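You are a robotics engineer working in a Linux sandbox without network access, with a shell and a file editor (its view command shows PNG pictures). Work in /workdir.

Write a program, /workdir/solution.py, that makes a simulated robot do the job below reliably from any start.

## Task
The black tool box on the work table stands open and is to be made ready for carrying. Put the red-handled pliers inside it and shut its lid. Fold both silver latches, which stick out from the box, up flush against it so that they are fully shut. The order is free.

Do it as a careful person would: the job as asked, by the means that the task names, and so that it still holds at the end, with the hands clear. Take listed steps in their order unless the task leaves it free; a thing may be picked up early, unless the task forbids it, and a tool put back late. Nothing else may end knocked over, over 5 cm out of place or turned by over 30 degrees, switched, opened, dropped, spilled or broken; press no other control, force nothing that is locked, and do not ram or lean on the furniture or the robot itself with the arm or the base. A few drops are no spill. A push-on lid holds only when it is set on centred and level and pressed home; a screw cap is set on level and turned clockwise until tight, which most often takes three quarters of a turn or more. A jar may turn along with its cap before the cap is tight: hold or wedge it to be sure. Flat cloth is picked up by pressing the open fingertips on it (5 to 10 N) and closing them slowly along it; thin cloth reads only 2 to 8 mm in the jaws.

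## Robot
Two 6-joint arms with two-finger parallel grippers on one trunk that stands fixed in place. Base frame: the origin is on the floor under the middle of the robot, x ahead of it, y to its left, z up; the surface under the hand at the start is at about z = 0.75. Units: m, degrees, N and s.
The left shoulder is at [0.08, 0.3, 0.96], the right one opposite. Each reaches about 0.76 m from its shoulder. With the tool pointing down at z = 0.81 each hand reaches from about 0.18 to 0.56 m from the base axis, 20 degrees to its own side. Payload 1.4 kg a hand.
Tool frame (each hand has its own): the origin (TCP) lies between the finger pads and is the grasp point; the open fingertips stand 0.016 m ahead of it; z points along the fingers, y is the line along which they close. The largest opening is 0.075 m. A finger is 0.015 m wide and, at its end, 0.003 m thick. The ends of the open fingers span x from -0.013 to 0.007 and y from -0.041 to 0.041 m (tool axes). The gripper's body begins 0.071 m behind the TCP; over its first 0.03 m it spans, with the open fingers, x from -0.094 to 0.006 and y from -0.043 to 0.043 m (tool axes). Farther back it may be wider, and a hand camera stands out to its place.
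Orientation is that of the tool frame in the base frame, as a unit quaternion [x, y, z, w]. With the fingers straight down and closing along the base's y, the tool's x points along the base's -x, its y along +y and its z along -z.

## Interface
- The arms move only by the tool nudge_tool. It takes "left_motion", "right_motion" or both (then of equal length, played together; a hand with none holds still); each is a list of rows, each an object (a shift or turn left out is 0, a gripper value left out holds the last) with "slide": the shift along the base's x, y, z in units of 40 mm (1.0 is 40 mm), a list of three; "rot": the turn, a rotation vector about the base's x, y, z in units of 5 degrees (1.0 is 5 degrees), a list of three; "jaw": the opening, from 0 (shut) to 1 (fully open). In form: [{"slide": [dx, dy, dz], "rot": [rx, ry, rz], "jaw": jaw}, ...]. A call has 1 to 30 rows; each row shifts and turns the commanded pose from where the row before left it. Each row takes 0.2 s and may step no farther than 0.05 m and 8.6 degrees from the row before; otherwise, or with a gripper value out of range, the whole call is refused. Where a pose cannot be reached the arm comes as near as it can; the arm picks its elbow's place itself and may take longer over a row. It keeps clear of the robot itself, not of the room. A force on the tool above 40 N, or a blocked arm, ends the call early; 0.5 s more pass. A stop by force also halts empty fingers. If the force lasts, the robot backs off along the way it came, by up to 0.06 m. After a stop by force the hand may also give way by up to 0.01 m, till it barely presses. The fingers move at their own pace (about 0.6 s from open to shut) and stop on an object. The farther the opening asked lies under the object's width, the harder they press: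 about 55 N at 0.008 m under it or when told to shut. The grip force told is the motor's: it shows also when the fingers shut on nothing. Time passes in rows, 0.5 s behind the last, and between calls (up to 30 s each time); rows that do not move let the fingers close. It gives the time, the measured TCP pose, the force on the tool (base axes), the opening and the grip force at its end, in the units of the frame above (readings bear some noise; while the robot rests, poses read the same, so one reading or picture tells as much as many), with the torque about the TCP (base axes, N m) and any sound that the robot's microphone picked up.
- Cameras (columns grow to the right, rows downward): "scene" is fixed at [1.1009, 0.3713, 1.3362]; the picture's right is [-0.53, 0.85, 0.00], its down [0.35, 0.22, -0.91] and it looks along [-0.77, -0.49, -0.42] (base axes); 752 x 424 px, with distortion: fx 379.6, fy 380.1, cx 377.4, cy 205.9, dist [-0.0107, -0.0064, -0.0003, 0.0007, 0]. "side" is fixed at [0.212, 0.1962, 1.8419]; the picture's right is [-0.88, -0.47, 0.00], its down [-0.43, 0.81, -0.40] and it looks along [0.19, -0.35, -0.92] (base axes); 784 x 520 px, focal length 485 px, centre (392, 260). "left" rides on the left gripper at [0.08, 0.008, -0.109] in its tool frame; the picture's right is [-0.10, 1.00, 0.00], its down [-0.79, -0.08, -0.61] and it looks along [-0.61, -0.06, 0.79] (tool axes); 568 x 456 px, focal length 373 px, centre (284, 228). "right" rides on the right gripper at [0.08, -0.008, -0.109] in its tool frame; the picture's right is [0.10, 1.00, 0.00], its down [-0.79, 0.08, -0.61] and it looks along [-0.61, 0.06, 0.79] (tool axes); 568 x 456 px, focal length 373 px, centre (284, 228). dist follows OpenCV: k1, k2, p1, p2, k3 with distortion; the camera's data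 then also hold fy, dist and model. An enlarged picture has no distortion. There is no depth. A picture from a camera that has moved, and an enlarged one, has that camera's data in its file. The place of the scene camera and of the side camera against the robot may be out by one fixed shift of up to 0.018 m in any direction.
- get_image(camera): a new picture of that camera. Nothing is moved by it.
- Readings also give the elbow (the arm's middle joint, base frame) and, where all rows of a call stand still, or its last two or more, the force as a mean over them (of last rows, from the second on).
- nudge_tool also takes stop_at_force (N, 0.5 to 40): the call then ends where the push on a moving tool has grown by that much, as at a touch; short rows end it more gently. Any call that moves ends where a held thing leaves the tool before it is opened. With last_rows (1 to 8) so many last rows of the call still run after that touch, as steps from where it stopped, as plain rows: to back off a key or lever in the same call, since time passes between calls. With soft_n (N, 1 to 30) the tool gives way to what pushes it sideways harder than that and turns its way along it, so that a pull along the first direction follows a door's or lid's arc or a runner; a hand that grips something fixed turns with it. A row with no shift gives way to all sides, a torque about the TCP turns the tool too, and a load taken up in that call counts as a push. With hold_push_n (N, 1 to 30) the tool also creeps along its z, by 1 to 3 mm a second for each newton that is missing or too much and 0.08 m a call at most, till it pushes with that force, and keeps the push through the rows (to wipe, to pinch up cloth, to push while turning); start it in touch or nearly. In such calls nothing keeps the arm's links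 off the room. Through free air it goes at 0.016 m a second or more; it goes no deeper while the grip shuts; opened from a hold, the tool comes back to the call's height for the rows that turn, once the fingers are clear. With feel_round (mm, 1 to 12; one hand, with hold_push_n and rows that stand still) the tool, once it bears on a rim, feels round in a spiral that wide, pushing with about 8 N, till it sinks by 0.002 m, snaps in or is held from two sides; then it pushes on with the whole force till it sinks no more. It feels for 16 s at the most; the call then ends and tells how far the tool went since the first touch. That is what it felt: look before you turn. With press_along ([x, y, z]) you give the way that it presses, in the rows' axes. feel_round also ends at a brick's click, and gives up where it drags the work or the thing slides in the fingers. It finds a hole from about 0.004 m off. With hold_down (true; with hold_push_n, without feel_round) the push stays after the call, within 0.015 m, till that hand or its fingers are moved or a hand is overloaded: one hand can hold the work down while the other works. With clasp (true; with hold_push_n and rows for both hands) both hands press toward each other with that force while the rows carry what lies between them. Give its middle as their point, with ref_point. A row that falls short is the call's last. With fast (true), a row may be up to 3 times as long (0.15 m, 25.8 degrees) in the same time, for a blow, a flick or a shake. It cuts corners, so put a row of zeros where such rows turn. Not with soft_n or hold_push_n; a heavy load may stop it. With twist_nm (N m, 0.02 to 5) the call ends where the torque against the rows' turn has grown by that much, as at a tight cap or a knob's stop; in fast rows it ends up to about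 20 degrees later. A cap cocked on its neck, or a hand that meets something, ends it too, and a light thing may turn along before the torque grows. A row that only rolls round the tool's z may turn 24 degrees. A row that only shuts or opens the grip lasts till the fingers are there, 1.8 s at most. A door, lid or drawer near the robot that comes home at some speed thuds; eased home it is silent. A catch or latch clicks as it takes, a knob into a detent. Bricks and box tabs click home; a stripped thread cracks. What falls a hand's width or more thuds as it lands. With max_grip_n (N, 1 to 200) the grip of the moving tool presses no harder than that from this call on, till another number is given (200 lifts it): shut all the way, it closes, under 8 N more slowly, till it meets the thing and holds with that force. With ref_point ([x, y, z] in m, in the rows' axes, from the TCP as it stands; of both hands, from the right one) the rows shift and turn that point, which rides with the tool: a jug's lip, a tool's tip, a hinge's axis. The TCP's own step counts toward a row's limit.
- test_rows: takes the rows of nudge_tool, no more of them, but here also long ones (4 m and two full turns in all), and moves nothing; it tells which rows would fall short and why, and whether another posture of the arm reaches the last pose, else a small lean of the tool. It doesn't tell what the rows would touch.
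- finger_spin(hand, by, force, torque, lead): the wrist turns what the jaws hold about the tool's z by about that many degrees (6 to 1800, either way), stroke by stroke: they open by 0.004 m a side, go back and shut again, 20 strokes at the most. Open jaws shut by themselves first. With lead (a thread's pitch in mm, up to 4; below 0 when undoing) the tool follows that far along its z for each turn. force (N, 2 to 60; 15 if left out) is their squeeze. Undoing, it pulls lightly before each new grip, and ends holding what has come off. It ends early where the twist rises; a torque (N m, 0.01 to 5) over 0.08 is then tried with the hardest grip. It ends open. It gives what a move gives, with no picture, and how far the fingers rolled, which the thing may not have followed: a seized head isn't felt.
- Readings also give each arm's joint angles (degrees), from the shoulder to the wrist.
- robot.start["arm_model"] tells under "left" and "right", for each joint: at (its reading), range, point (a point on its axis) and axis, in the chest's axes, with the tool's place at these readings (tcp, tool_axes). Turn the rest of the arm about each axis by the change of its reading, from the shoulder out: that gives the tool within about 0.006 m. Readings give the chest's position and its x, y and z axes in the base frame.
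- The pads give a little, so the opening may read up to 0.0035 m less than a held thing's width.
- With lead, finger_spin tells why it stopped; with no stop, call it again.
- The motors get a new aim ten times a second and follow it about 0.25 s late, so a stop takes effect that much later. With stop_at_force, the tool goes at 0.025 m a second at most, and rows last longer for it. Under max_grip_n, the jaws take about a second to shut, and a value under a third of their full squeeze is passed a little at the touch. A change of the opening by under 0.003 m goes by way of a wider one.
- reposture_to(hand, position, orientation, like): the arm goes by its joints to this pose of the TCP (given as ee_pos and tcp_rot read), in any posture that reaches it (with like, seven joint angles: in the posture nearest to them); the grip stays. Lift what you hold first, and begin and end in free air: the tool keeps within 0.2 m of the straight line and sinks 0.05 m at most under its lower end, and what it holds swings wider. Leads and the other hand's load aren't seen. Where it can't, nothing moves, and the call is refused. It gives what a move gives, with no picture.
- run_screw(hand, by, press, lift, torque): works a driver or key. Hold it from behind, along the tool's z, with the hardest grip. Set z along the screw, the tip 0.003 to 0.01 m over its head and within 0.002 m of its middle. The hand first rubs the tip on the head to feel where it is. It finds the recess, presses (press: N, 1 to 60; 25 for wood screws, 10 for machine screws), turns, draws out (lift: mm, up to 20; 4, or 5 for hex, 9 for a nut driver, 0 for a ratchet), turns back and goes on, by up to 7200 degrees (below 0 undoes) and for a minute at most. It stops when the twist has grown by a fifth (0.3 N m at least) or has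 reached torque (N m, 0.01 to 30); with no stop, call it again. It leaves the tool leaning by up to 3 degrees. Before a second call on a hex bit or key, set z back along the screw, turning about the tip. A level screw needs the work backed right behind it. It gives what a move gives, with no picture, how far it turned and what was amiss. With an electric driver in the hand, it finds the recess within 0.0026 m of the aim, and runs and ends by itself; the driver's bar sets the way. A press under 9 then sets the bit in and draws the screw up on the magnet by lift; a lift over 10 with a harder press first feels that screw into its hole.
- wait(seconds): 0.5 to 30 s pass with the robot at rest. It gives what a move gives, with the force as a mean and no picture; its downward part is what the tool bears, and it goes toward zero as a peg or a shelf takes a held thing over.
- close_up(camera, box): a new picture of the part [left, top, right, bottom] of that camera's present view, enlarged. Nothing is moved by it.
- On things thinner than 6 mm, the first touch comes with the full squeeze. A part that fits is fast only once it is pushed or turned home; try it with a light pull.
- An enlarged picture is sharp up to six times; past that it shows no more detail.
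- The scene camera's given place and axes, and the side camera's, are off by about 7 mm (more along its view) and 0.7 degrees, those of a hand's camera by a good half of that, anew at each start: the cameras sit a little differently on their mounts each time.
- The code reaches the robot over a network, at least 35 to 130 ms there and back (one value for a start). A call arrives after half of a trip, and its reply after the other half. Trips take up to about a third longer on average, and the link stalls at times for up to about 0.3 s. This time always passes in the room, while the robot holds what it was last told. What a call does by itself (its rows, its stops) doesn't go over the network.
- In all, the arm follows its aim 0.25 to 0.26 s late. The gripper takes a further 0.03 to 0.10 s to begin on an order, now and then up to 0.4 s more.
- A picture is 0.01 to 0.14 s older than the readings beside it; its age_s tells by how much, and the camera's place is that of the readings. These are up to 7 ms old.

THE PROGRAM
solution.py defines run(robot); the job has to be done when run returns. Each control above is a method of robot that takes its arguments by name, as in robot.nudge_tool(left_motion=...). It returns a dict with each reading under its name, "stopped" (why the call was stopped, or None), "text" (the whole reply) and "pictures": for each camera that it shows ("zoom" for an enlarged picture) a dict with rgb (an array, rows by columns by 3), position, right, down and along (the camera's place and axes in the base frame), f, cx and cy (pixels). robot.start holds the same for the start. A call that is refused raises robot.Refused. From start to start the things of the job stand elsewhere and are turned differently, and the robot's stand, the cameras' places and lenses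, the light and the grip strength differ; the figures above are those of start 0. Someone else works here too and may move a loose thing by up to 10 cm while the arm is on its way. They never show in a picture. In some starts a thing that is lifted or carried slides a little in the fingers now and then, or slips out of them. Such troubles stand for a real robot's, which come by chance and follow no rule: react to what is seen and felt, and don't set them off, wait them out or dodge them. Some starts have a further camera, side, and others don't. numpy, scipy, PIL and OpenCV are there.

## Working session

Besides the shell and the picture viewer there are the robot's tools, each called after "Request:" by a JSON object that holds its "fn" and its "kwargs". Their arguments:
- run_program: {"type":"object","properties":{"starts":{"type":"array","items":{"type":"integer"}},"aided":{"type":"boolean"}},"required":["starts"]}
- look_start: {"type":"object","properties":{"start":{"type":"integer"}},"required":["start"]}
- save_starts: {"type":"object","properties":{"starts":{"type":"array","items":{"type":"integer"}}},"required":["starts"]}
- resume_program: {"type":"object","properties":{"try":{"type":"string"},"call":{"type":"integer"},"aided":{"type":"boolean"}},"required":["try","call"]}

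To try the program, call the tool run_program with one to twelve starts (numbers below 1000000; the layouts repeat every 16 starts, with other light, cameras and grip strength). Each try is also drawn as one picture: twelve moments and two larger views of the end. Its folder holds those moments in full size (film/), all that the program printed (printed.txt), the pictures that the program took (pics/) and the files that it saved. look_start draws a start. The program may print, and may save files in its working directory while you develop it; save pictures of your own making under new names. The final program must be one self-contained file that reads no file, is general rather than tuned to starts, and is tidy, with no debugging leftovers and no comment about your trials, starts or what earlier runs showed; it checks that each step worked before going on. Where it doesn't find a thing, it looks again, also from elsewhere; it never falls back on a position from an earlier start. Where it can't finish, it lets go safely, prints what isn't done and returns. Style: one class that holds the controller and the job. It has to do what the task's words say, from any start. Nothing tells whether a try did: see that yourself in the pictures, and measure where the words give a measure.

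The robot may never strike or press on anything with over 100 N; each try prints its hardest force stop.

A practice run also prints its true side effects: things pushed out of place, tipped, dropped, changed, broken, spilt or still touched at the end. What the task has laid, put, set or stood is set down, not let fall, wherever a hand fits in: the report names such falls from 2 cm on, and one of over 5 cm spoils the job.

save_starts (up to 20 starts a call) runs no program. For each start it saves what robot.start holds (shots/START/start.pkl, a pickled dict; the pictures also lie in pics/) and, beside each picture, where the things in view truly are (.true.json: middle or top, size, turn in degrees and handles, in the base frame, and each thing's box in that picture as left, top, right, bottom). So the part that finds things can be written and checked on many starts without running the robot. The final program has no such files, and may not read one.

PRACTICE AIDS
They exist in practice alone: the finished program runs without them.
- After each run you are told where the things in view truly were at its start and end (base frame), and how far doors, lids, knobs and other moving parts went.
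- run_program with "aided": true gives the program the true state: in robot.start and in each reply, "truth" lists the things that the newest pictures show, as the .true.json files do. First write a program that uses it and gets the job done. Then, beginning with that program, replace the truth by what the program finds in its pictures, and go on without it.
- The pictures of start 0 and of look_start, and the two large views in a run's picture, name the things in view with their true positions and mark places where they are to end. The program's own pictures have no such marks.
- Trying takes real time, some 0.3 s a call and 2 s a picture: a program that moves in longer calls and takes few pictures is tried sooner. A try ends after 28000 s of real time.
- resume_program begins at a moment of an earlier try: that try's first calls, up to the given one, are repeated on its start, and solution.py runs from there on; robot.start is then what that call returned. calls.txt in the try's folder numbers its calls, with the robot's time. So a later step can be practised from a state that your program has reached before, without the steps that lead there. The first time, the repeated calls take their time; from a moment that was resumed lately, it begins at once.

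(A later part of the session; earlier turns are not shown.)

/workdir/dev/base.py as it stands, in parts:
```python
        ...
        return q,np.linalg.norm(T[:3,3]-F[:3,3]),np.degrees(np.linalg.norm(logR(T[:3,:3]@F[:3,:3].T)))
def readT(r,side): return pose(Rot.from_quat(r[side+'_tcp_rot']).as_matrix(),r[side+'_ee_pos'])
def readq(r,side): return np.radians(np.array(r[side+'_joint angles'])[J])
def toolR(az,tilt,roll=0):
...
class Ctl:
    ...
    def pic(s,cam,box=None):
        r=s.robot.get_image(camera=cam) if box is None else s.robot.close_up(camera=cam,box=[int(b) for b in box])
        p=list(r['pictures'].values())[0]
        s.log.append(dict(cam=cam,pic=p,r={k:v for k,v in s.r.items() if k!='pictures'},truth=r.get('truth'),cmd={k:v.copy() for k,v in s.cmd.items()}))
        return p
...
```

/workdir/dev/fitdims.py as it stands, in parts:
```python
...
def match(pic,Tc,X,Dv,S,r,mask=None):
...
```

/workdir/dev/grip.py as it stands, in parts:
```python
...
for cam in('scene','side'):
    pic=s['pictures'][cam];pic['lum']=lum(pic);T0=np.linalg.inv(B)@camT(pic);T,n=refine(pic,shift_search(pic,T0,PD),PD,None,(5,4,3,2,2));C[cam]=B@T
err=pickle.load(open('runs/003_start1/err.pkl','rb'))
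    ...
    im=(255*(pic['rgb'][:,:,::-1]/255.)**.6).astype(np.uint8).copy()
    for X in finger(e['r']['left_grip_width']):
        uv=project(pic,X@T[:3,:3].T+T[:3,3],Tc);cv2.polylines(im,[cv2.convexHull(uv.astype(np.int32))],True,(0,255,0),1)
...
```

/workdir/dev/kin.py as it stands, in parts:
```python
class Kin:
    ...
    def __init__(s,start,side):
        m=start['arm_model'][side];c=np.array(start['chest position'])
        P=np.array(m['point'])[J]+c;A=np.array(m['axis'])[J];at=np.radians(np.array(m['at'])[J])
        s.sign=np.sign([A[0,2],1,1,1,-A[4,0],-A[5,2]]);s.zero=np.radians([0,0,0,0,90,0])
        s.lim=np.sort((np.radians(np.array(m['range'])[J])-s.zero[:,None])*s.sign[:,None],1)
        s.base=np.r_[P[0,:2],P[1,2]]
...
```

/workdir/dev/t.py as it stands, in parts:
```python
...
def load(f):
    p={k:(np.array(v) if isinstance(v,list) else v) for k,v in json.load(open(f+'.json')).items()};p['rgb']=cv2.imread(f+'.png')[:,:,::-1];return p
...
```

View /workdir/v/a.jpg

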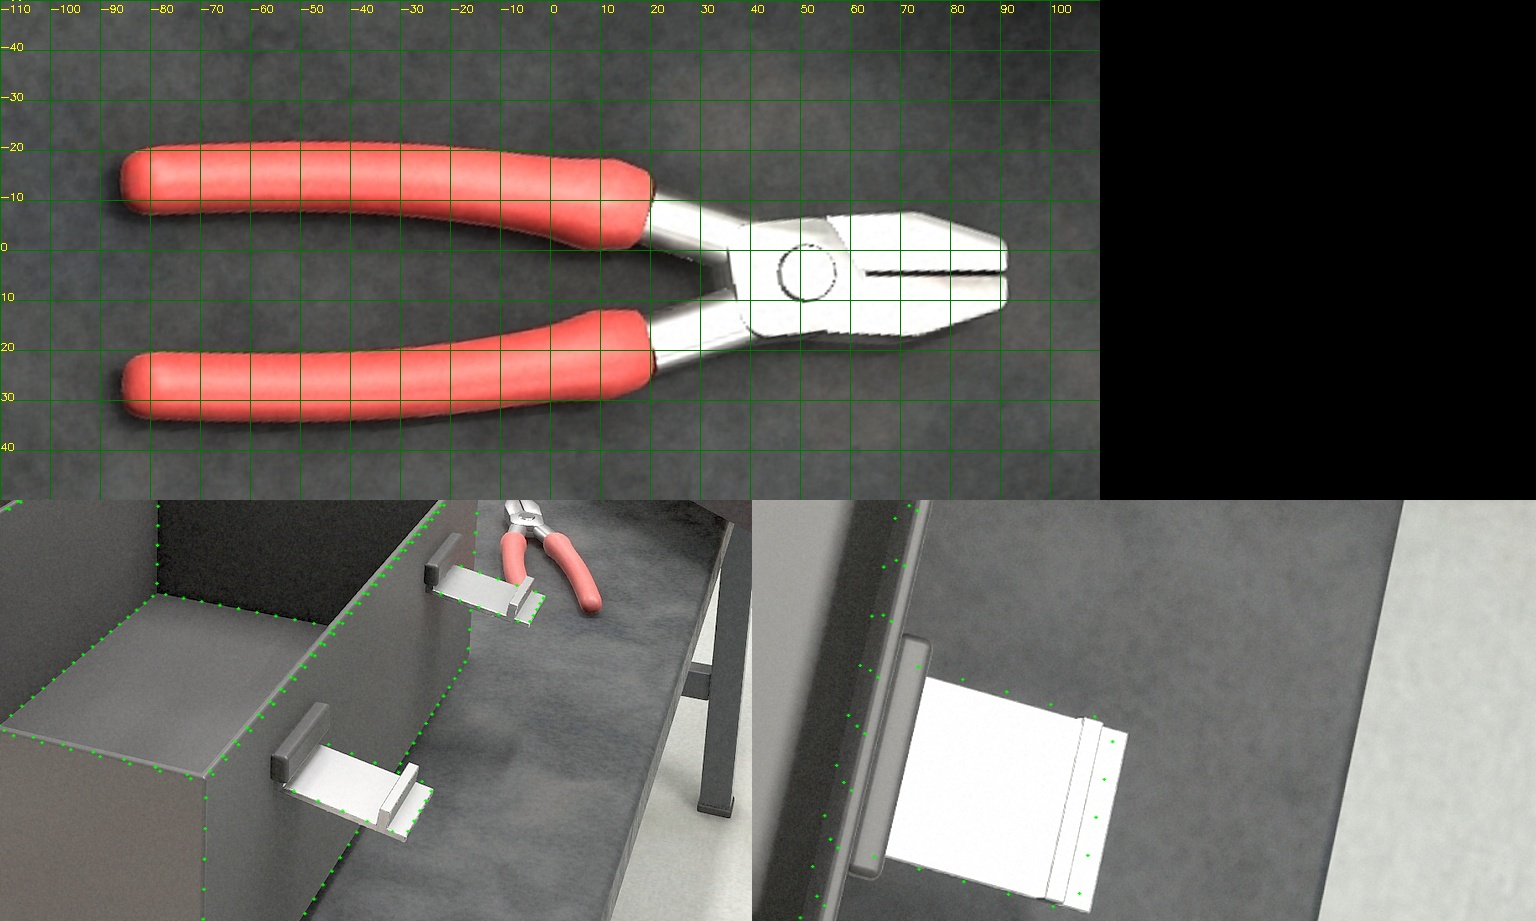

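Request:
{"fn": "save_starts", "kwargs": {"starts": [20,21,22,23,24,25,26,27,28,29,30,31,32,33,34,35,36,37,38,39]}}

```text
shots/20: start.pkl, pics/000_scene.true.json, pics/000_right.true.json, pics/000_left.true.json, pics/000_side.true.json
shots/21: start.pkl, pics/000_scene.true.json, pics/000_right.true.json, pics/000_left.true.json, pics/000_side.true.json
shots/22: start.pkl, pics/000_scene.true.json, pics/000_right.true.json, pics/000_left.true.json, pics/000_side.true.json
shots/23: start.pkl, pics/000_scene.true.json, pics/000_right.true.json, pics/000_left.true.json, pics/000_side.true.json
shots/24: start.pkl, pics/000_scene.true.json, pics/000_right.true.json, pics/000_left.true.json, pics/000_side.true.json
shots/25: start.pkl, pics/000_scene.true.json, pics/000_right.true.json, pics/000_left.true.json, pics/000_side.true.json
shots/26: start.pkl, pics/000_scene.true.json, pics/000_right.true.json, pics/000_left.true.json, pics/000_side.true.json
shots/27: start.pkl, pics/000_scene.true.json, pics/000_right.true.json, pics/000_left.true.json, pics/000_side.true.json
shots/28: start.pkl, pics/000_scene.true.json, pics/000_right.true.json, pics/000_left.true.json, pics/000_side.true.json
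shots/29: start.pkl, pics/000_scene.true.json, pics/000_right.true.json, pics/000_left.true.json, pics/000_side.true.json
shots/30: start.pkl, pics/000_scene.true.json, pics/000_right.true.json, pics/000_left.true.json, pics/000_side.true.json
shots/31: start.pkl, pics/000_scene.true.json, pics/000_right.true.json, pics/000_left.true.json, pics/000_side.true.json
shots/32: start.pkl, pics/000_scene.true.json, pics/000_right.true.json, pics/000_left.true.json, pics/000_side.true.json
shots/33: start.pkl, pics/000_scene.true.json, pics/000_right.true.json, pics/000_left.true.json, pics/000_side.true.json
shots/34: start.pkl, pics/000_scene.true.json, pics/000_right.true.json, pics/000_left.true.json, pics/000_side.true.json
shots/35: start.pkl, pics/000_scene.true.json, pics/000_right.true.json, pics/000_left.true.json, pics/000_side.true.json
shots/36: start.pkl, pics/000_scene.true.json, pics/000_right.true.json, pics/000_left.true.json, pics/000_side.true.json
shots/37: start.pkl, pics/000_scene.true.json, pics/000_right.true.json, pics/000_left.true.json, pics/000_side.true.json
shots/38: start.pkl, pics/000_scene.true.json, pics/000_right.true.json, pics/000_left.true.json, pics/000_side.true.json
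shots/39: start.pkl, pics/000_scene.true.json, pics/000_right.true.json, pics/000_left.true.json, pics/000_side.true.json
```

Request:
{"fn": "save_starts", "kwargs": {"starts": [40,41,42,43,44,45,46,47,48,49,50,51,52,53,54,55,56,57,58,60]}}

```text
shots/40: start.pkl, pics/000_scene.true.json, pics/000_right.true.json, pics/000_left.true.json, pics/000_side.true.json
shots/41: start.pkl, pics/000_scene.true.json, pics/000_right.true.json, pics/000_left.true.json, pics/000_side.true.json
shots/42: start.pkl, pics/000_scene.true.json, pics/000_right.true.json, pics/000_left.true.json, pics/000_side.true.json
shots/43: start.pkl, pics/000_scene.true.json, pics/000_right.true.json, pics/000_left.true.json, pics/000_side.true.json
shots/44: start.pkl, pics/000_scene.true.json, pics/000_right.true.json, pics/000_left.true.json, pics/000_side.true.json
shots/45: start.pkl, pics/000_scene.true.json, pics/000_right.true.json, pics/000_left.true.json, pics/000_side.true.json
shots/46: start.pkl, pics/000_scene.true.json, pics/000_right.true.json, pics/000_left.true.json, pics/000_side.true.json
shots/47: start.pkl, pics/000_scene.true.json, pics/000_right.true.json, pics/000_left.true.json, pics/000_side.true.json
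shots/48: start.pkl, pics/000_scene.true.json, pics/000_right.true.json, pics/000_left.true.json, pics/000_side.true.json
shots/49: start.pkl, pics/000_scene.true.json, pics/000_right.true.json, pics/000_left.true.json, pics/000_side.true.json
shots/50: start.pkl, pics/000_scene.true.json, pics/000_right.true.json, pics/000_left.true.json, pics/000_side.true.json
shots/51: start.pkl, pics/000_scene.true.json, pics/000_right.true.json, pics/000_left.true.json, pics/000_side.true.json
shots/52: start.pkl, pics/000_scene.true.json, pics/000_right.true.json, pics/000_left.true.json, pics/000_side.true.json
shots/53: start.pkl, pics/000_scene.true.json, pics/000_right.true.json, pics/000_left.true.json, pics/000_side.true.json
shots/54: start.pkl, pics/000_scene.true.json, pics/000_right.true.json, pics/000_left.true.json, pics/000_side.true.json
shots/55: start.pkl, pics/000_scene.true.json, pics/000_right.true.json, pics/000_left.true.json, pics/000_side.true.json
shots/56: start.pkl, pics/000_scene.true.json, pics/000_right.true.json, pics/000_left.true.json, pics/000_side.true.json
shots/57: start.pkl, pics/000_scene.true.json, pics/000_right.true.json, pics/000_left.true.json, pics/000_side.true.json
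shots/58: start.pkl, pics/000_scene.true.json, pics/000_right.true.json, pics/000_left.true.json, pics/000_side.true.json
shots/60: start.pkl, pics/000_scene.true.json, pics/000_right.true.json, pics/000_left.true.json, pics/000_side.true.json
```

```bash
cd /workdir; cat > main.py <<'E'
"""Puts the pliers into the tool box, eases its lid shut and folds up both latches.

The box is found by fitting a model of its edges to the pictures. Every fit also tells how far
that camera and its arm are out, so the hands are aimed by where they truly are. Each step picks
the best of many tool paths by reach and clearance, and is checked before the next one begins.
Units are metres and degrees; joint angles and the estimator's state are in radians.
"""
import cv2
import numpy as np
from numpy.linalg import inv, norm
from scipy.ndimage import map_coordinates
from scipy.optimize import minimize
from scipy.spatial.transform import Rotation

X, Y, Z = range(3)
SIDES = ("left", "right")

# The box. Its frame lies in the middle of its floor: x toward the hinge, y along it, z up.
DEPTH, LENGTH, WALL = 0.1025, 0.2, 0.003  # half depth, half length, wall
BOTTOM, RIM, LID_TOP = -0.004, 0.1185, 0.1745
HINGE = (0.108, 0.0, 0.1195)
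LATCH_PIVOTS = ((-0.1085, 0.11, 0.091), (-0.1085, -0.11, 0.091))
LATCH_PLATE = ((-0.0115, -0.021, -0.002), (-0.0085, 0.021, 0.052))  # from its pivot, when shut
BODY, LID, LEFT_LATCH, RIGHT_LATCH = range(4)
PART_NAMES = ("body", "lid", "left latch", "right latch")
WIDE_OPEN = (0.0, 105.0, 100.0, 100.0)
LID_BALANCE = 66.0  # about here the lid stands by itself

# The pliers. Their frame lies between the handles' front ends, x toward the jaws.
HANDLE_X = (-0.079, -0.04, -0.02, 0.0, 0.013)
HANDLE_Y = (0.0205, 0.0205, 0.019, 0.0168, 0.015)
PLIERS_HALF_HEIGHT = 0.008

# The robot.
TABLE = 0.75
CLUTTER = 0.09  # the hands travel higher than this above the table
OPEN, TIP = 0.075, 0.016
UPPER_ARM, FOREARM, FOREARM_CRANK, WRIST = 0.264, 0.2522, 0.2402, 0.074
TOOL_LENGTH, TOOL_CRANK = 0.1663, 0.044
TRUNK = (((-0.06, -0.44, 0.8), (0.17, 0.44, 0.87)), ((-0.05, -0.04, 0.87), (0.04, 0.04, 1.6)))
DOWN = np.diag([-1.0, 1.0, -1.0, 1.0])
# Balls (x, y, z, radius) in the tool's frame; a finger's y counts from its pad outward.
FINGER_BALLS = np.array([
    (-0.005, 0.001, 0.010, 0.007), (-0.007, 0.003, -0.004, 0.011), (-0.005, 0.006, -0.022, 0.012),
    (-0.025, 0.005, -0.022, 0.011), (-0.008, 0.012, -0.044, 0.016), (-0.035, 0.012, -0.044, 0.016),
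    (-0.060, 0.012, -0.050, 0.014), (-0.082, 0.012, -0.060, 0.013), (-0.008, 0.017, -0.065, 0.016),
    (-0.045, 0.017, -0.065, 0.016)])
HAND_BALLS = np.array(
    [(x, y, -0.075, 0.017) for x in (-0.008, -0.044, -0.08) for y in (-0.034, -0.011, 0.011, 0.034)]
    + [(-0.044, 0, z, 0.033) for z in (-0.1, -0.135, -0.17)] + [(-0.08, 0, -0.095, 0.02)]
    + [(x, 0, -0.12, 0.012) for x in (0.0, 0.025, 0.05)] + [(0.086, 0, -0.117, 0.025)])


def turn(axis, degrees):
    """Turns about a frame's own axis, as 4 x 4 matrices."""
    angle = np.radians(degrees)
    pose = np.zeros(np.shape(angle) + (4, 4)) + np.eye(4)
    i, j = (axis + 1) % 3, (axis + 2) % 3
    pose[..., i, i] = pose[..., j, j] = np.cos(angle)
    pose[..., j, i], pose[..., i, j] = np.sin(angle), -np.sin(angle)
    return pose


def shift(x=0.0, y=0.0, z=0.0):
    """Shifts, as 4 x 4 matrices."""
    offset = np.stack(np.broadcast_arrays(x, y, z), -1)
    pose = np.zeros(offset.shape[:-1] + (4, 4)) + np.eye(4)
    pose[..., :3, 3] = offset
    return pose


def to_pose(vector):
    """The pose for a shift and a rotation vector."""
    vector = np.asarray(vector, float)
    pose = shift(vector[..., 0], vector[..., 1], vector[..., 2])
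    pose[..., :3, :3] = Rotation.from_rotvec(vector[..., 3:]).as_matrix()
    return pose


def to_vector(pose):
    """The shift and the rotation vector of a pose."""
    return np.r_[pose[:3, 3], Rotation.from_matrix(pose[:3, :3]).as_rotvec()]


def place(pose, points):
    """Points (n, 3) of a frame in the frame that holds it."""
    return np.asarray(points) @ np.swapaxes(pose[..., :3, :3], -1, -2) + pose[..., None, :3, 3]


def grid(*values):
    """All combinations of the values, each as a column."""
    return [axis.reshape(-1, 1) for axis in np.meshgrid(*(np.asarray(v, float) for v in values))]


def leaning(heading, tilt, lean=0.0):
    """The tool with its fingers down, tilted forward by tilt and sideways by lean."""
    return turn(Z, heading) @ turn(X, lean) @ turn(Y, -np.asarray(tilt)) @ DOWN


class ToolBoxPacker:
    """The controller and the job. A step that cannot go on raises RuntimeError."""

    ROWS = {"box": 0, "left arm": 1, "right arm": 2, "left": 3, "right": 4, "scene": 5, "side": 6}

    def __init__(self, robot):
        self.robot = robot
        self.reading = start = robot.start
        self.rng = np.random.default_rng(0)
        self.fixed_cameras = [name for name in ("side", "scene") if name in start["pictures"]]
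        self.shoulder, self.joint_sign, self.joint_range = {}, {}, {}
        for side in SIDES:
            model = start["arm_model"][side]
            points, axes = np.array(model["point"]) + start["chest position"], np.array(model["axis"])
            self.shoulder[side] = np.r_[points[0, :2], points[1, 2]]
            self.joint_sign[side] = np.sign([axes[0, Z], 1, 1, 1, -axes[5, X], -axes[6, Z]])
            self.joint_range[side] = np.sort([self.joints_from(side, end) for end in np.transpose(model["range"])], 0)
        self.aim = {side: self.read_pose(side) for side in SIDES}
        self.trim = {side: np.zeros(3) for side in SIDES}
        self.jaw = {side: OPEN for side in SIDES}
        self.load = {side: None for side in SIDES}  # the pliers' pose in the hand that holds them
        self.lenses = {side: dict(start["pictures"][side]) for side in SIDES}
        self.lens_mounts = {side: inv(self.aim[side]) @ self.given_pose(self.lenses[side]) for side in SIDES}

        # The estimator: the box's pose, each arm's joint errors and each camera's mounting error.
        self.state = np.zeros((len(self.ROWS), 6))
        self.state[0, Z] = TABLE + 0.01
        arm = np.radians([1.0, 1.0, 1.5, 2.0, 2.0, 4.0])
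        hand_camera = np.r_[0.002, 0.002, 0.003, np.radians([0.4] * 3)]
        fixed_camera = np.r_[0.01, 0.01, 0.013, np.radians([0.6] * 3)]
        box = np.r_[1.0, 1.0, 0.015, np.radians([2.0, 2.0, 180.0])]
        self.covariance = np.diag(np.r_[box, arm, arm, hand_camera, hand_camera, fixed_camera, fixed_camera] ** 2)
        self.last_look = {side: self.read_joints(side) for side in SIDES}
        self.box_found = False
        self.angles = np.array(WIDE_OPEN)
        self.build_box_model()

    # ------------------------------------------------------------------ kinematics

    def joints_from(self, side, degrees):
        """Heading, shoulder, elbow, wrist pitch, wrist swing and roll from the seven readings."""
        return np.radians(np.delete(degrees, 2) - [0, 0, 0, 0, 90, 0]) * self.joint_sign[side]

    def read_joints(self, side):
        return self.joints_from(side, self.reading[side + "_joint angles"])

    def read_pose(self, side):
        pose = shift(*self.reading[side + "_ee_pos"])
        pose[:3, :3] = Rotation.from_quat(self.reading[side + "_tcp_rot"]).as_matrix()
        return pose

    def joint_errors(self, side):
        return self.state[self.ROWS[side + " arm"]]

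    def joints(self, side):
        """The joints' true angles."""
        return self.inverse(side, self.read_pose(side))[0] + self.joint_errors(side)

    def tool(self, side):
        """The tool's true pose."""
        return self.forward(side, self.joints(side))

    def links(self, side, joints):
        """The frames of the upper arm, the forearm, the wrist and the tool; z runs along each."""
        q = np.moveaxis(np.degrees(joints), -1, 0)
        crank = np.degrees(FOREARM_CRANK)
        upper = shift(*self.shoulder[side]) @ turn(Z, q[0]) @ shift(x=0.02) @ turn(Y, q[1])
        fore = upper @ shift(z=UPPER_ARM) @ turn(Y, q[2] - crank)
        wrist = fore @ shift(z=FOREARM) @ turn(Y, q[3] + crank)
        tool = wrist @ shift(z=WRIST) @ turn(X, q[4]) @ turn(Z, q[5]) @ shift(TOOL_CRANK, 0, TOOL_LENGTH)
        return upper, fore, wrist, tool

    def forward(self, side, joints):
        return self.links(side, joints)[-1]

    def inverse(self, side, pose):
        """The joint angles for tool poses, and the degrees left to the nearest joint limit."""
        x, z = pose[..., :3, X], pose[..., :3, Z]
        centre = pose[..., :3, 3] - TOOL_LENGTH * z - TOOL_CRANK * x - self.shoulder[side]
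        heading = np.arctan2(centre[..., Y], centre[..., X])
        cos, sin = np.cos(heading), np.sin(heading)
        swing = np.arcsin(np.clip(z[..., X] * sin - z[..., Y] * cos, -1, 1))
        pitch = (np.arctan2(z[..., X] * cos + z[..., Y] * sin, z[..., Z]) + 0.6) % (2 * np.pi) - 0.6
        out = np.hypot(centre[..., X], centre[..., Y]) - 0.02 - WRIST * np.sin(pitch)
        up = centre[..., Z] - WRIST * np.cos(pitch)
        bend = np.arccos(np.clip((out**2 + up**2 - UPPER_ARM**2 - FOREARM**2) / (2 * UPPER_ARM * FOREARM), -1, 1))
        shoulder = np.arctan2(out, up) - np.arctan2(FOREARM * np.sin(bend), UPPER_ARM + FOREARM * np.cos(bend))
        elbow = bend + FOREARM_CRANK
        unrolled = np.stack([np.cos(pitch) * cos, np.cos(pitch) * sin, -np.sin(pitch)], -1)
        roll = np.arctan2((x * np.cross(z, unrolled)).sum(-1), (x * unrolled).sum(-1))
        joints = np.stack([heading, shoulder, elbow, pitch - shoulder - elbow, swing, roll], -1)
        return joints, self.joint_room(side, joints)

    def joint_room(self, side, joints):
        """Degrees to the nearest limit, by the true and by the read angles; a straight elbow is one."""
        low, high = self.joint_range[side]
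        errors = self.joint_errors(side)
        room = np.minimum(joints - low - np.maximum(errors, 0), high - joints + np.minimum(errors, 0)).min(-1)
        return np.degrees(np.minimum(room, joints[..., 2] - FOREARM_CRANK - np.radians(14)))

    # ------------------------------------------------------------------ the box and the room

    def build_box_model(self):
        """Sets up the box's solids and points along its edges, each in the frame of the shut box."""
        solids, edges = [], []
        for part, closed, rim in ((BODY, BOTTOM, RIM), (LID, LID_TOP, RIM + 0.001)):
            inner = closed + (-BOTTOM if part == BODY else -WALL)
            name = PART_NAMES[part]
            solids.append((part, "floor" if part == BODY else name, (-DEPTH, -LENGTH, closed), (DEPTH, LENGTH, inner)))
            for s in (-1, 1):
                solids.append((part, name, (s * DEPTH, -LENGTH, closed), (s * (DEPTH - WALL), LENGTH, rim)))
                solids.append((part, name, (-DEPTH, s * LENGTH, closed), (DEPTH, s * (LENGTH - WALL), rim)))
            for inset, far in ((0.0, closed), (WALL, inner)):
                corners = np.array([(-1, -1), (-1, 1), (1, 1), (1, -1)]) * (DEPTH - inset, LENGTH - inset)
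                for a, b in zip(corners, np.roll(corners, 1, 0)):
                    edges += [(part, (*a, rim), (*b, rim)), (part, (*a, far), (*b, far)), (part, (*a, rim), (*a, far))]
        solids.append((LID, "handle", (-0.008, -0.075, LID_TOP + 0.022), (0.008, 0.075, LID_TOP + 0.038)))
        for part, pivot in zip((LEFT_LATCH, RIGHT_LATCH), LATCH_PIVOTS):
            low, high = np.add(LATCH_PLATE, pivot)
            solids.append((part, PART_NAMES[part], low, high))
            x = (low[X] + high[X]) / 2
            corners = [(x, low[Y], low[Z]), (x, low[Y], high[Z]), (x, high[Y], high[Z]), (x, high[Y], low[Z])]
            edges += [(part, a, b) for a, b in zip(corners, corners[1:])]
        self.solid_part, self.solid_name, low, high = (np.array(column) for column in zip(*solids))
        self.solid_frame, self.solid_half = shift(*((low + high) / 2).T), abs(high - low) / 2
        starts, steps, parts, numbers = [], [], [], []
        for number, (part, a, b) in enumerate(edges):
            count = int(norm(np.subtract(b, a)) / (0.014 if part <= LID else 0.006))
            starts.append(np.linspace(a, b, 2 * count + 1)[1::2])
            steps += [np.subtract(b, a) / count] * count
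            parts += [part] * count
            numbers += [number] * count
        self.edge_point, self.edge_step = np.vstack(starts), np.array(steps)
        self.edge_part, self.edge_number = np.array(parts), np.array(numbers)

    @staticmethod
    def part_pose(part, angle):
        """Where the lid or a latch stands in the box's frame when it is open by that angle."""
        pivot = np.array(HINGE if part == LID else LATCH_PIVOTS[part - LEFT_LATCH])
        return shift(*pivot) @ turn(Y, angle if part == LID else -np.asarray(angle)) @ shift(*-pivot)

    def part_poses(self, angles):
        return np.array([np.eye(4)] + [self.part_pose(part, angles[part]) for part in range(LID, RIGHT_LATCH + 1)])

    def edges(self, angles):
        """The points on the box's edges and the step from each to the next, in the box's frame."""
        poses = self.part_poses(angles)[self.edge_part]
        points = np.einsum("nij,nj->ni", poses[:, :3, :3], self.edge_point) + poses[:, :3, 3]
        return points, np.einsum("nij,nj->ni", poses[:, :3, :3], self.edge_step)

    @staticmethod
    def box_from(vector):
        x, y, z, roll, pitch, yaw = np.moveaxis(vector, -1, 0)
        return shift(x, y, z) @ turn(Z, np.degrees(yaw)) @ turn(Y, np.degrees(pitch)) @ turn(X, np.degrees(roll))

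    @property
    def box(self):
        return self.box_from(self.state[0])

    @property
    def table(self):
        """The table's height: that of the box's lower end."""
        if not self.box_found:
            return TABLE
        return place(self.box, [(0, -LENGTH, BOTTOM), (0, LENGTH, BOTTOM)])[:, Z].min()

    def solids(self, angles=None, box=None, floor=0.0):
        """The frames, half sizes and names of all that is in the way, with the table raised by floor."""
        low, high = np.transpose(TRUNK + (((-2, -2, 0), (2, 2, self.table + floor)),), (1, 0, 2))
        frames, halves, names = shift(*((low + high) / 2).T), (high - low) / 2, np.array(["trunk", "trunk", "table"])
        if box is None and not self.box_found:
            return frames, halves, names
        parts = self.part_poses(self.angles if angles is None else angles)[self.solid_part]
        placed = (self.box if box is None else box) @ parts @ self.solid_frame
        return np.vstack([frames, placed]), np.vstack([halves, self.solid_half]), np.r_[names, self.solid_name]

    def balls(self, side, joints, jaw):
        """Balls that cover an arm: those of the fingers, the hand, the forearm and the upper arm."""
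        upper, fore, wrist, tool = self.links(side, joints)
        finger = FINGER_BALLS + (0, jaw / 2, 0, 0)
        groups = (
            (tool, np.vstack([finger, finger * (1, -1, 1, 1)])),
            (tool, HAND_BALLS),
            (wrist, np.array([(0, 0, 0, 0.044), (-0.04, 0, WRIST, 0.04), (-0.068, 0, WRIST, 0.04)])),
            (fore, np.array([(-0.055 * (1 - s), 0, s * FOREARM, 0.038) for s in (0.2, 0.4, 0.6, 0.8)])),
            (upper, np.array([(0, 0, s * UPPER_ARM, 0.045) for s in (-0.15, 0, 0.2, 0.4, 0.6, 0.8, 1)])))
        return [(place(frame, balls[:, :3]), balls[:, 3]) for frame, balls in groups]

    def arm_balls(self, side):
        centres, radii = zip(*self.balls(side, self.joints(side), self.reading[side + "_grip_width"]))
        return np.vstack(centres), np.concatenate(radii)

    def clearance(self, side, joints, jaw, solids, touch=(), load=None):
        """The least distance of the arm from the solids, from itself and from the other arm.

        The fingers and the pliers in them (load) may touch the solids named in touch.
        """
        frames, halves, names = solids
        fingers, hand, wrist, fore, upper = self.balls(side, joints, jaw)
        soft = [fingers]
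        if load is not None:
            outline = [(x, y, 0) for x in np.linspace(-0.078, 0.012, 5) for y in (-0.018, 0.018)]
            outline += [(x, 0, 0) for x in (0.035, 0.06, 0.083)]
            soft.append((place(self.forward(side, joints) @ load, outline), np.full(len(outline), 0.011)))
        other = self.arm_balls(SIDES[side == "left"])
        least = np.full(joints.shape[:-1], np.inf)
        for groups, skipped in ((soft, touch), ([hand, wrist, fore], ())):
            centres = np.concatenate([group[0] for group in groups], -2)
            radii = np.concatenate([group[1] for group in groups])
            for frame, half, name in zip(frames, halves, names):
                if name not in skipped:
                    beyond = abs((centres - frame[:3, 3]) @ frame[:3, :3]) - half
                    distance = norm(np.maximum(beyond, 0), axis=-1) + np.minimum(beyond.max(-1), 0)
                    least = np.minimum(least, (distance - radii).min(-1))
        pairs = [(group, upper) for group in (*soft, hand)] + [(group, other) for group in (*soft, hand, wrist, fore)]
        for (a, radii_a), (b, radii_b) in pairs:
            squares = (a**2).sum(-1)[..., None] + (b**2).sum(-1)[..., None, :] - 2 * a @ np.swapaxes(b, -1, -2)
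            least = np.minimum(least, (np.sqrt(np.maximum(squares, 0)) - radii_a[:, None] - radii_b).min((-1, -2)))
        return least

    # ------------------------------------------------------------------ moving

    def move(self, side, poses, jaws=None, pace=0.03, **options):
        """Takes the tool through true poses in straight lines, pace metres a row at most."""
        poses = np.reshape(poses, (-1, 4, 4))
        jaws = np.broadcast_to(self.jaw[side] if jaws is None else jaws, len(poses))
        goals = shift(*self.trim[side]) @ self.forward(side, self.inverse(side, poses)[0] - self.joint_errors(side))
        rows = []
        for goal, jaw in zip(goals, jaws):
            slide = goal[:3, 3] - self.aim[side][:3, 3]
            rotation = np.degrees(to_vector(goal @ inv(self.aim[side]))[3:])
            count = int(max(norm(slide) / pace, norm(rotation) / min(7.0, 400 * pace))) + 1
            rows += [{"slide": (slide / count / 0.04).tolist(), "rot": (rotation / count / 5).tolist(),
                      "jaw": float(np.clip(jaw / OPEN, 0, 1))}] * count
            self.aim[side], self.jaw[side] = goal, jaw
        for first in range(0, len(rows), 30):
            self.play(side, rows[first:first + 30], **options)

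    def play(self, side, rows, **options):
        """Sends one call. If it ends early, the commanded pose starts anew from where the tool is."""
        try:
            self.reading = self.robot.nudge_tool(**{side + "_motion": rows}, **options)
            trouble = self.reading["stopped"] or ("out of reach" in self.reading["text"] and "a pose is out of reach")
        except self.robot.Refused as refusal:
            trouble = f"a move was refused ({refusal})"
        if trouble:
            self.aim[side], self.trim[side] = self.read_pose(side), np.zeros(3)
            raise RuntimeError(f"{side} hand: {trouble}")

    def grip(self, side, opening, force=200):
        """Opens or shuts the fingers and returns the width that they reach."""
        self.jaw[side] = opening
        self.play(side, [{"jaw": float(opening / OPEN)}] * 4, max_grip_n=force)
        return self.reading[side + "_grip_width"]

    def miss(self, side, pose):
        """From the tool to where it should be."""
        return pose[:3, 3] - self.tool(side)[:3, 3]

    def settle(self, side, pose, within=0.002, most=0.02):
        """Offsets the commands till the soft arm has come to the pose; the offset stays."""
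        for _ in range(4):
            miss = self.miss(side, pose)
            if norm(miss) < within:
                return
            self.trim[side] = self.trim[side] + 0.8 * miss
            self.trim[side] *= min(1.0, most / norm(self.trim[side]))
            self.move(side, pose, pace=0.01)

    def touch_down(self, side, pose, depth, give=0.004):
        """Lowers the tool from the pose till it lags by give, depth at most; returns how far it sank."""
        lag = self.miss(side, pose)[Z]
        for sunk in np.arange(0.003, depth + 0.003, 0.003):
            lower = shift(z=-sunk) @ pose
            self.move(side, lower, pace=0.01)
            lag = max(lag, self.miss(side, lower)[Z])
            if self.miss(side, lower)[Z] < lag - give:
                break
        return pose[Z, 3] - self.tool(side)[Z, 3]

    def travel(self, side, pose, jaw=None, pace=0.04):
        """Goes through free air, above the things on the table, by way of other postures if need be."""
        jaw = self.jaw[side] if jaw is None else jaw
        start, goal = self.joints(side), self.inverse(side, pose)[0]
        solids = self.solids(floor=CLUTTER)

        def clearance(joints):
            return self.clearance(side, joints, max(jaw, self.jaw[side]), solids, load=self.load[side])

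        needed = min(0.03, *clearance(np.array([start, goal]))) - 0.003
        thirds = np.linspace(start, goal, 4)
        for spread, count in ((0, 1), (8, 40), (16, 80), (30, 160), (45, 320)):
            corners = np.tile(thirds, (count, 1, 1))
            scatter = self.rng.normal(size=(count, 1, 6)) + 0.5 * self.rng.normal(size=(count, 2, 6))
            corners[:, 1:3] += np.radians(spread) * scatter * (0.7, 1, 1, 1, 0.7, 0.7)
            corners = corners[(self.joint_room(side, corners[:, 1:3]) > (5 if spread else 0)).all(1)]
            routes = np.concatenate([np.linspace(corners[:, k], corners[:, k + 1], 9, axis=1)[:, 1:]
                                     for k in range(3)], 1)
            gaps = clearance(routes)
            cost = norm(np.diff(corners, axis=1), axis=-1).sum(1) + 100 * np.maximum(0.05 - gaps, 0).mean(1)
            cost[gaps.min(1) < needed] = np.inf
            if np.isfinite(cost).any():
                best = corners[np.argmin(cost)]
                steps = [np.linspace(a, b, int(abs(b - a).max() / np.radians(5)) + 2)[1:] for a, b in zip(best, best[1:])]
                self.trim[side] = np.zeros(3)
                self.move(side, self.forward(side, np.vstack(steps)), jaw, pace)
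                return
        raise RuntimeError(f"{side} hand: no clear way through the air")

    def rest_pose(self, side):
        """Close to the shoulder and off to the hand's own side."""
        heading = 35 if side == "left" else -35
        return shift(*self.shoulder[side]) @ turn(Z, heading) @ shift(0.27, 0, 0.05) @ leaning(0, 15)

    def park(self, side):
        if norm(self.miss(side, self.rest_pose(side))) > 0.02:
            self.travel(side, self.rest_pose(side))

    def back_off(self, side):
        """Draws the hand out of a tight place in short straight moves."""
        self.trim[side] = np.zeros(3)
        ways = np.array(grid(*[(-1, 0, 1)] * 3))[..., 0].T
        for _ in range(6):
            tool, joints = self.tool(side), self.joints(side)
            free = self.clearance(side, joints, self.jaw[side], self.solids(floor=CLUTTER), load=self.load[side])
            if free > 0.015:
                return
            steps = np.vstack([ways[ways.any(1) & (ways[:, Z] >= 0)], -tool[:3, Z]])
            steps = steps / norm(steps, axis=1)[:, None]
            reach = steps[:, None] * np.linspace(0.01, 0.04, 4)[:, None]
            paths = shift(*np.moveaxis(reach, -1, 0)) @ tool
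            joints, room = self.inverse(side, paths)
            gaps = self.clearance(side, joints, self.jaw[side], self.solids(), load=self.load[side])
            merit = np.minimum(gaps, 0.03).mean(1) + 0.006 * (steps[:, Z] - steps @ tool[:3, Z]) - (room.min(1) < 1)
            self.move(side, paths[np.argmax(merit)], pace=0.012)

    def choose(self, paths, cost, sides=SIDES, jaw=OPEN, touch=(), angles=None, load=None, least=0.004):
        """The best of many tool paths by joint room, clearance and cost: (merit, side, index) or None.

        jaw, touch (as a list) and angles may differ from one pose of the paths to the next.
        """
        count = paths.shape[1]
        jaws = np.broadcast_to(jaw, count)
        touches = touch if isinstance(touch, list) else [touch] * count
        stages = np.broadcast_to(self.angles if angles is None else angles, (count, 4))
        options = []
        for side in sides:
            joints, room = self.inverse(side, paths)
            room = room.min(1)
            smooth = abs(np.diff(joints, axis=1)).max((1, 2)) < np.radians(40)
            outward = joints[..., 0].mean(1) * (1 if side == "left" else -1)
            merit = np.minimum(room, 14) / 14 - np.ravel(cost)
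            order = np.flatnonzero((room > 4) & smooth & (outward < np.radians(55)))
            order = order[np.argsort(-merit[order])]
            for first in range(0, len(order), 400):
                batch = order[first:first + 400]
                if options and merit[batch[0]] + 1.5 <= max(options)[0]:
                    break
                gaps = np.full(len(batch), np.inf)
                for k in reversed(range(count)):
                    alive = gaps > least
                    gap = self.clearance(side, joints[batch[alive], k], jaws[k], self.solids(stages[k]), touches[k], load)
                    gaps[alive] = np.minimum(gaps[alive], gap)
                total = merit[batch] + 1.5 * np.minimum(gaps, 0.02) / 0.02
                options += [(total[i], side, batch[i]) for i in np.flatnonzero(gaps > least)]
        return max(options, default=None)

    # ------------------------------------------------------------------ pictures

    @staticmethod
    def given_pose(picture):
        pose = shift(*picture["position"])
        axes = np.transpose([picture["right"], picture["down"], picture["along"]])
        pose[:3, :3] = Rotation.from_matrix(axes).as_matrix()
        return pose

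    def take_picture(self, camera):
        picture = dict(self.robot.get_image(camera=camera)["pictures"][camera])
        picture.update(name=camera, given=self.given_pose(picture))
        if camera in SIDES:
            picture["joints"] = self.read_joints(camera)
        picture["light"] = cv2.GaussianBlur(np.log(picture["rgb"].astype(np.float32).mean(2) + 12), (0, 0), 0.7)
        return picture

    def camera_pose(self, picture, state=None):
        """The camera's true pose."""
        state, name = self.state if state is None else state, picture["name"]
        pose = picture["given"] @ to_pose(state[self.ROWS[name]])
        if name in SIDES:
            joints = picture["joints"]
            pose = self.forward(name, joints + state[self.ROWS[name + " arm"]]) @ inv(self.forward(name, joints)) @ pose
        return pose

    @staticmethod
    def project(picture, points):
        """The pixels (column, row) of points in the camera's frame, and which of them lie in the picture."""
        depth = np.maximum(points[..., Z], 1e-3)
        x, y = np.clip(points[..., X] / depth, -1.6, 1.6), np.clip(points[..., Y] / depth, -1.6, 1.6)
        if "dist" in picture:
            k1, k2, p1, p2, k3 = picture["dist"]
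            r = x * x + y * y
            gain = 1 + r * (k1 + r * (k2 + r * k3))
            x, y = x * gain + 2 * p1 * x * y + p2 * (r + 2 * x * x), y * gain + p1 * (r + 2 * y * y) + 2 * p2 * x * y
        u, v = picture["f"] * x + picture["cx"] - 0.5, picture.get("fy", picture["f"]) * y + picture["cy"] - 0.5
        height, width = picture["rgb"].shape[:2]
        return np.stack([u, v], -1), (depth > 0.03) & (u > 3) & (u < width - 4) & (v > 3) & (v < height - 4)

    @staticmethod
    def unblocked(points, eye, solids=((), (), ()), balls=None):
        """Which points (n, 3) can be seen from the eye, past the solids and the balls."""
        free = np.ones(len(points), bool)
        for frame, half, name in zip(*solids):
            if name == "table":
                continue
            start = (points - frame[:3, 3]) @ frame[:3, :3]
            way = (eye - frame[:3, 3]) @ frame[:3, :3] - start + 1e-12
            a, b = (0.0003 - half - start) / way, (half - 0.0003 - start) / way
            enter, leave = np.minimum(a, b).max(1), np.maximum(a, b).min(1)
            free &= (leave < np.maximum(enter, 0.004 / norm(way, axis=1))) | (enter > 1)
        if balls is not None:
            centres, radii = balls[0] - eye, balls[1] + 0.004
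            far = norm(centres, axis=1) > radii + 0.02
            centres, radii = centres[far], radii[far]
            distance = norm(points - eye, axis=1)[:, None]
            along = np.clip((points - eye) @ centres.T / distance, 0, distance)
            nearest = (centres**2).sum(1) - 2 * along * ((points - eye) @ centres.T / distance) + along**2
            free &= (nearest > radii**2).all(1)
        return free

    def robot_balls(self):
        centres, radii = zip(*(self.arm_balls(side) for side in SIDES))
        return np.vstack(centres), np.concatenate(radii)

    def viewpoint(self, side, points, groups, near=None):
        """A tool pose from which the hand's camera sees most of the points, from many of their groups.

        It is sought around the joint angles near, else all over the space in front of the arm.
        """
        if near is None:
            inward = -1 if side == "left" else 1
            joints = np.radians(self.rng.uniform((-45, -25, 45, 20, -35, -70), (45, 45, 125, 85, 35, 70), (1500, 6)))
            joints[:, 0] += np.radians(15) * inward
            effort = 0.03 * norm(joints - self.joints(side), axis=1)
        else:
            joints = near + np.radians(self.rng.normal(size=(1500, 6)) * self.rng.uniform(3, 25, (1500, 1)))
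            effort = 0.35 * norm(joints - near, axis=1)
        lens, mount = self.lenses[side], self.lens_mounts[side]
        cameras = self.forward(side, joints) @ mount
        fingers = FINGER_BALLS + (0, self.jaw[side] / 2, 0, 0)
        hand = np.vstack([fingers, fingers * (1, -1, 1, 1), HAND_BALLS])
        hand = place(inv(mount), hand[:, :3]), hand[:, 3]
        local = place(inv(cameras), points)
        framed = self.project(lens, local * (1.1, 1.1, 1))[1] & (norm(local, axis=-1) < 0.65)
        promise = framed.mean(1) * (self.joint_room(side, joints) > 6)
        order = np.argsort(effort - promise)[:400]
        order = order[promise[order] > 0]
        order = order[self.clearance(side, joints[order], OPEN, self.solids(floor=CLUTTER), load=self.load[side]) > 0.04]
        solids, merits = self.solids(), []
        for i in order[:120]:
            seen = framed[i] & self.unblocked(points, cameras[i, :3, 3], solids)
            seen &= self.unblocked(local[i], np.zeros(3), balls=hand)
            merits.append(np.sqrt(np.bincount(groups, seen)).sum())
        if not merits or max(merits) == 0:
            raise RuntimeError(f"{side} hand: no place to look from")
        return self.forward(side, joints[order[np.argmax(np.array(merits) / max(merits) - effort[order[:120]])]])

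    # ------------------------------------------------------------------ finding the box

    @staticmethod
    def edge_maps(picture, reach):
        """For each of 12 directions, how surely a straight edge runs that way within reach pixels."""
        if ("edges", reach) not in picture:
            down, right = np.gradient(cv2.GaussianBlur(picture["light"], (0, 0), 0.8))
            maps = []
            for angle in np.arange(12) * np.pi / 12:
                cos, sin = np.cos(angle), np.sin(angle)
                a, b = np.meshgrid(np.arange(-7, 8), np.arange(-7, 8))
                line = np.exp(-((a * cos + b * sin) / 6) ** 2 - ((b * cos - a * sin) / 0.8) ** 2).astype(np.float32)
                across = abs(cv2.filter2D(np.float32(down * cos - right * sin), -1, line / line.sum()))
                along = cv2.filter2D(np.float32(abs(right * cos + down * sin)), -1, line / line.sum())
                edge = np.clip(across / 0.02, 0, 1) * np.clip(1.5 - 3 * along / (across + 1e-4), 0, 1)
                edge = cv2.dilate(edge, np.ones((reach, reach), np.uint8))
                maps.append(cv2.GaussianBlur(edge, (0, 0), 0.4 * reach + 0.4))
            picture["edges", reach] = np.array(maps)
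        return picture["edges", reach]

    def edge_support(self, picture, views, points, steps, reach):
        """How well edges of the picture follow the model's, for poses of the box in the camera's frame."""
        maps = self.edge_maps(picture, reach)
        pixels, framed = self.project(picture, place(views, points))
        way = self.project(picture, place(views, points + steps))[0] - pixels
        direction = np.rint(np.arctan2(way[..., 1], way[..., 0]) * 12 / np.pi).astype(int) % 12
        u, v = np.moveaxis(np.rint(pixels * framed[..., None]).astype(int), -1, 0)
        weight = np.minimum(norm(way, axis=-1), 8) * framed
        return ((maps[direction, v, u] - 0.3) * weight).sum(-1)

    def edges_in_sight(self, picture, view, angles):
        """Which edge points the camera should see, with the box at that pose in its frame."""
        camera, points = self.camera_pose(picture), self.edges(angles)[0]
        solids = self.solids(angles, camera @ view)
        framed = self.project(picture, place(view, points))[1]
        return framed & self.unblocked(place(camera @ view, points), camera[:3, 3], solids, self.robot_balls())

    def fit_box(self, picture, view, radii):
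        """Fits the box's pose in the camera's frame and its parts' angles to the nearest edges."""
        angles, across, along = self.angles.copy(), None, np.arange(-4.0, 5.0)
        for radius in radii:
            seen = self.edges_in_sight(picture, view, angles)
            points, steps = (values[seen] for values in self.edges(angles))
            pixels = self.project(picture, place(view, points))[0]
            tangent = self.project(picture, place(view, points + steps))[0] - pixels
            length = norm(tangent, axis=1) + 1e-9
            tangent /= length[:, None]
            normal = tangent[:, ::-1] * (1, -1)
            across = np.arange(-radius - 1, radius + 1.1, 0.5)
            probes = (pixels[:, None, None] + across[:, None, None] * normal[:, None, None]
                      + along[:, None] * tangent[:, None, None])
            profile = map_coordinates(picture["light"], [probes[..., 1], probes[..., 0]], order=1, mode="nearest").mean(2)
            slope = abs(profile[:, 2:] - profile[:, :-2])
            peak = slope[:, 1:-1] * (slope[:, 1:-1] >= np.maximum(slope[:, 2:], slope[:, :-2]))
            strength, across = np.clip(peak / 0.07, 0, 1) * (peak > 0.018), across[2:-2]
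            nearest = np.argmax(strength * np.exp(-(across / radius) ** 2), 1)
            targets = pixels + across[nearest, None] * normal
            strength, length = strength[np.arange(len(nearest)), nearest], np.minimum(length, 8)

            def misfit(change):
                moved = self.edges(angles + np.r_[0, np.degrees(change[6:])])[0][seen]
                return ((self.project(picture, place(view @ to_pose(change[:6]), moved))[0] - targets) * normal).sum(1)

            change = np.zeros(9)
            error = misfit(change)
            slopes = np.transpose([misfit(step) - error for step in 1e-5 * np.eye(9)]) / 1e-5
            for _ in range(3):
                weight = strength * length / 8 / (1 + ((error + slopes @ change) / (0.3 * radius + 0.3)) ** 2)
                information = slopes.T @ (slopes * weight[:, None])
                change = -np.linalg.solve(information + np.diag([4e4] * 3 + [1e3] * 3 + [1e2] * 3), slopes.T @ (weight * error))
            view = view @ to_pose(change[:6])
            angles = np.clip(angles + np.r_[0, np.degrees(change[6:])], 0, WIDE_OPEN)
        fitting = (abs(error + slopes @ change) < 1.2) * np.minimum(2 * strength, 1) * length
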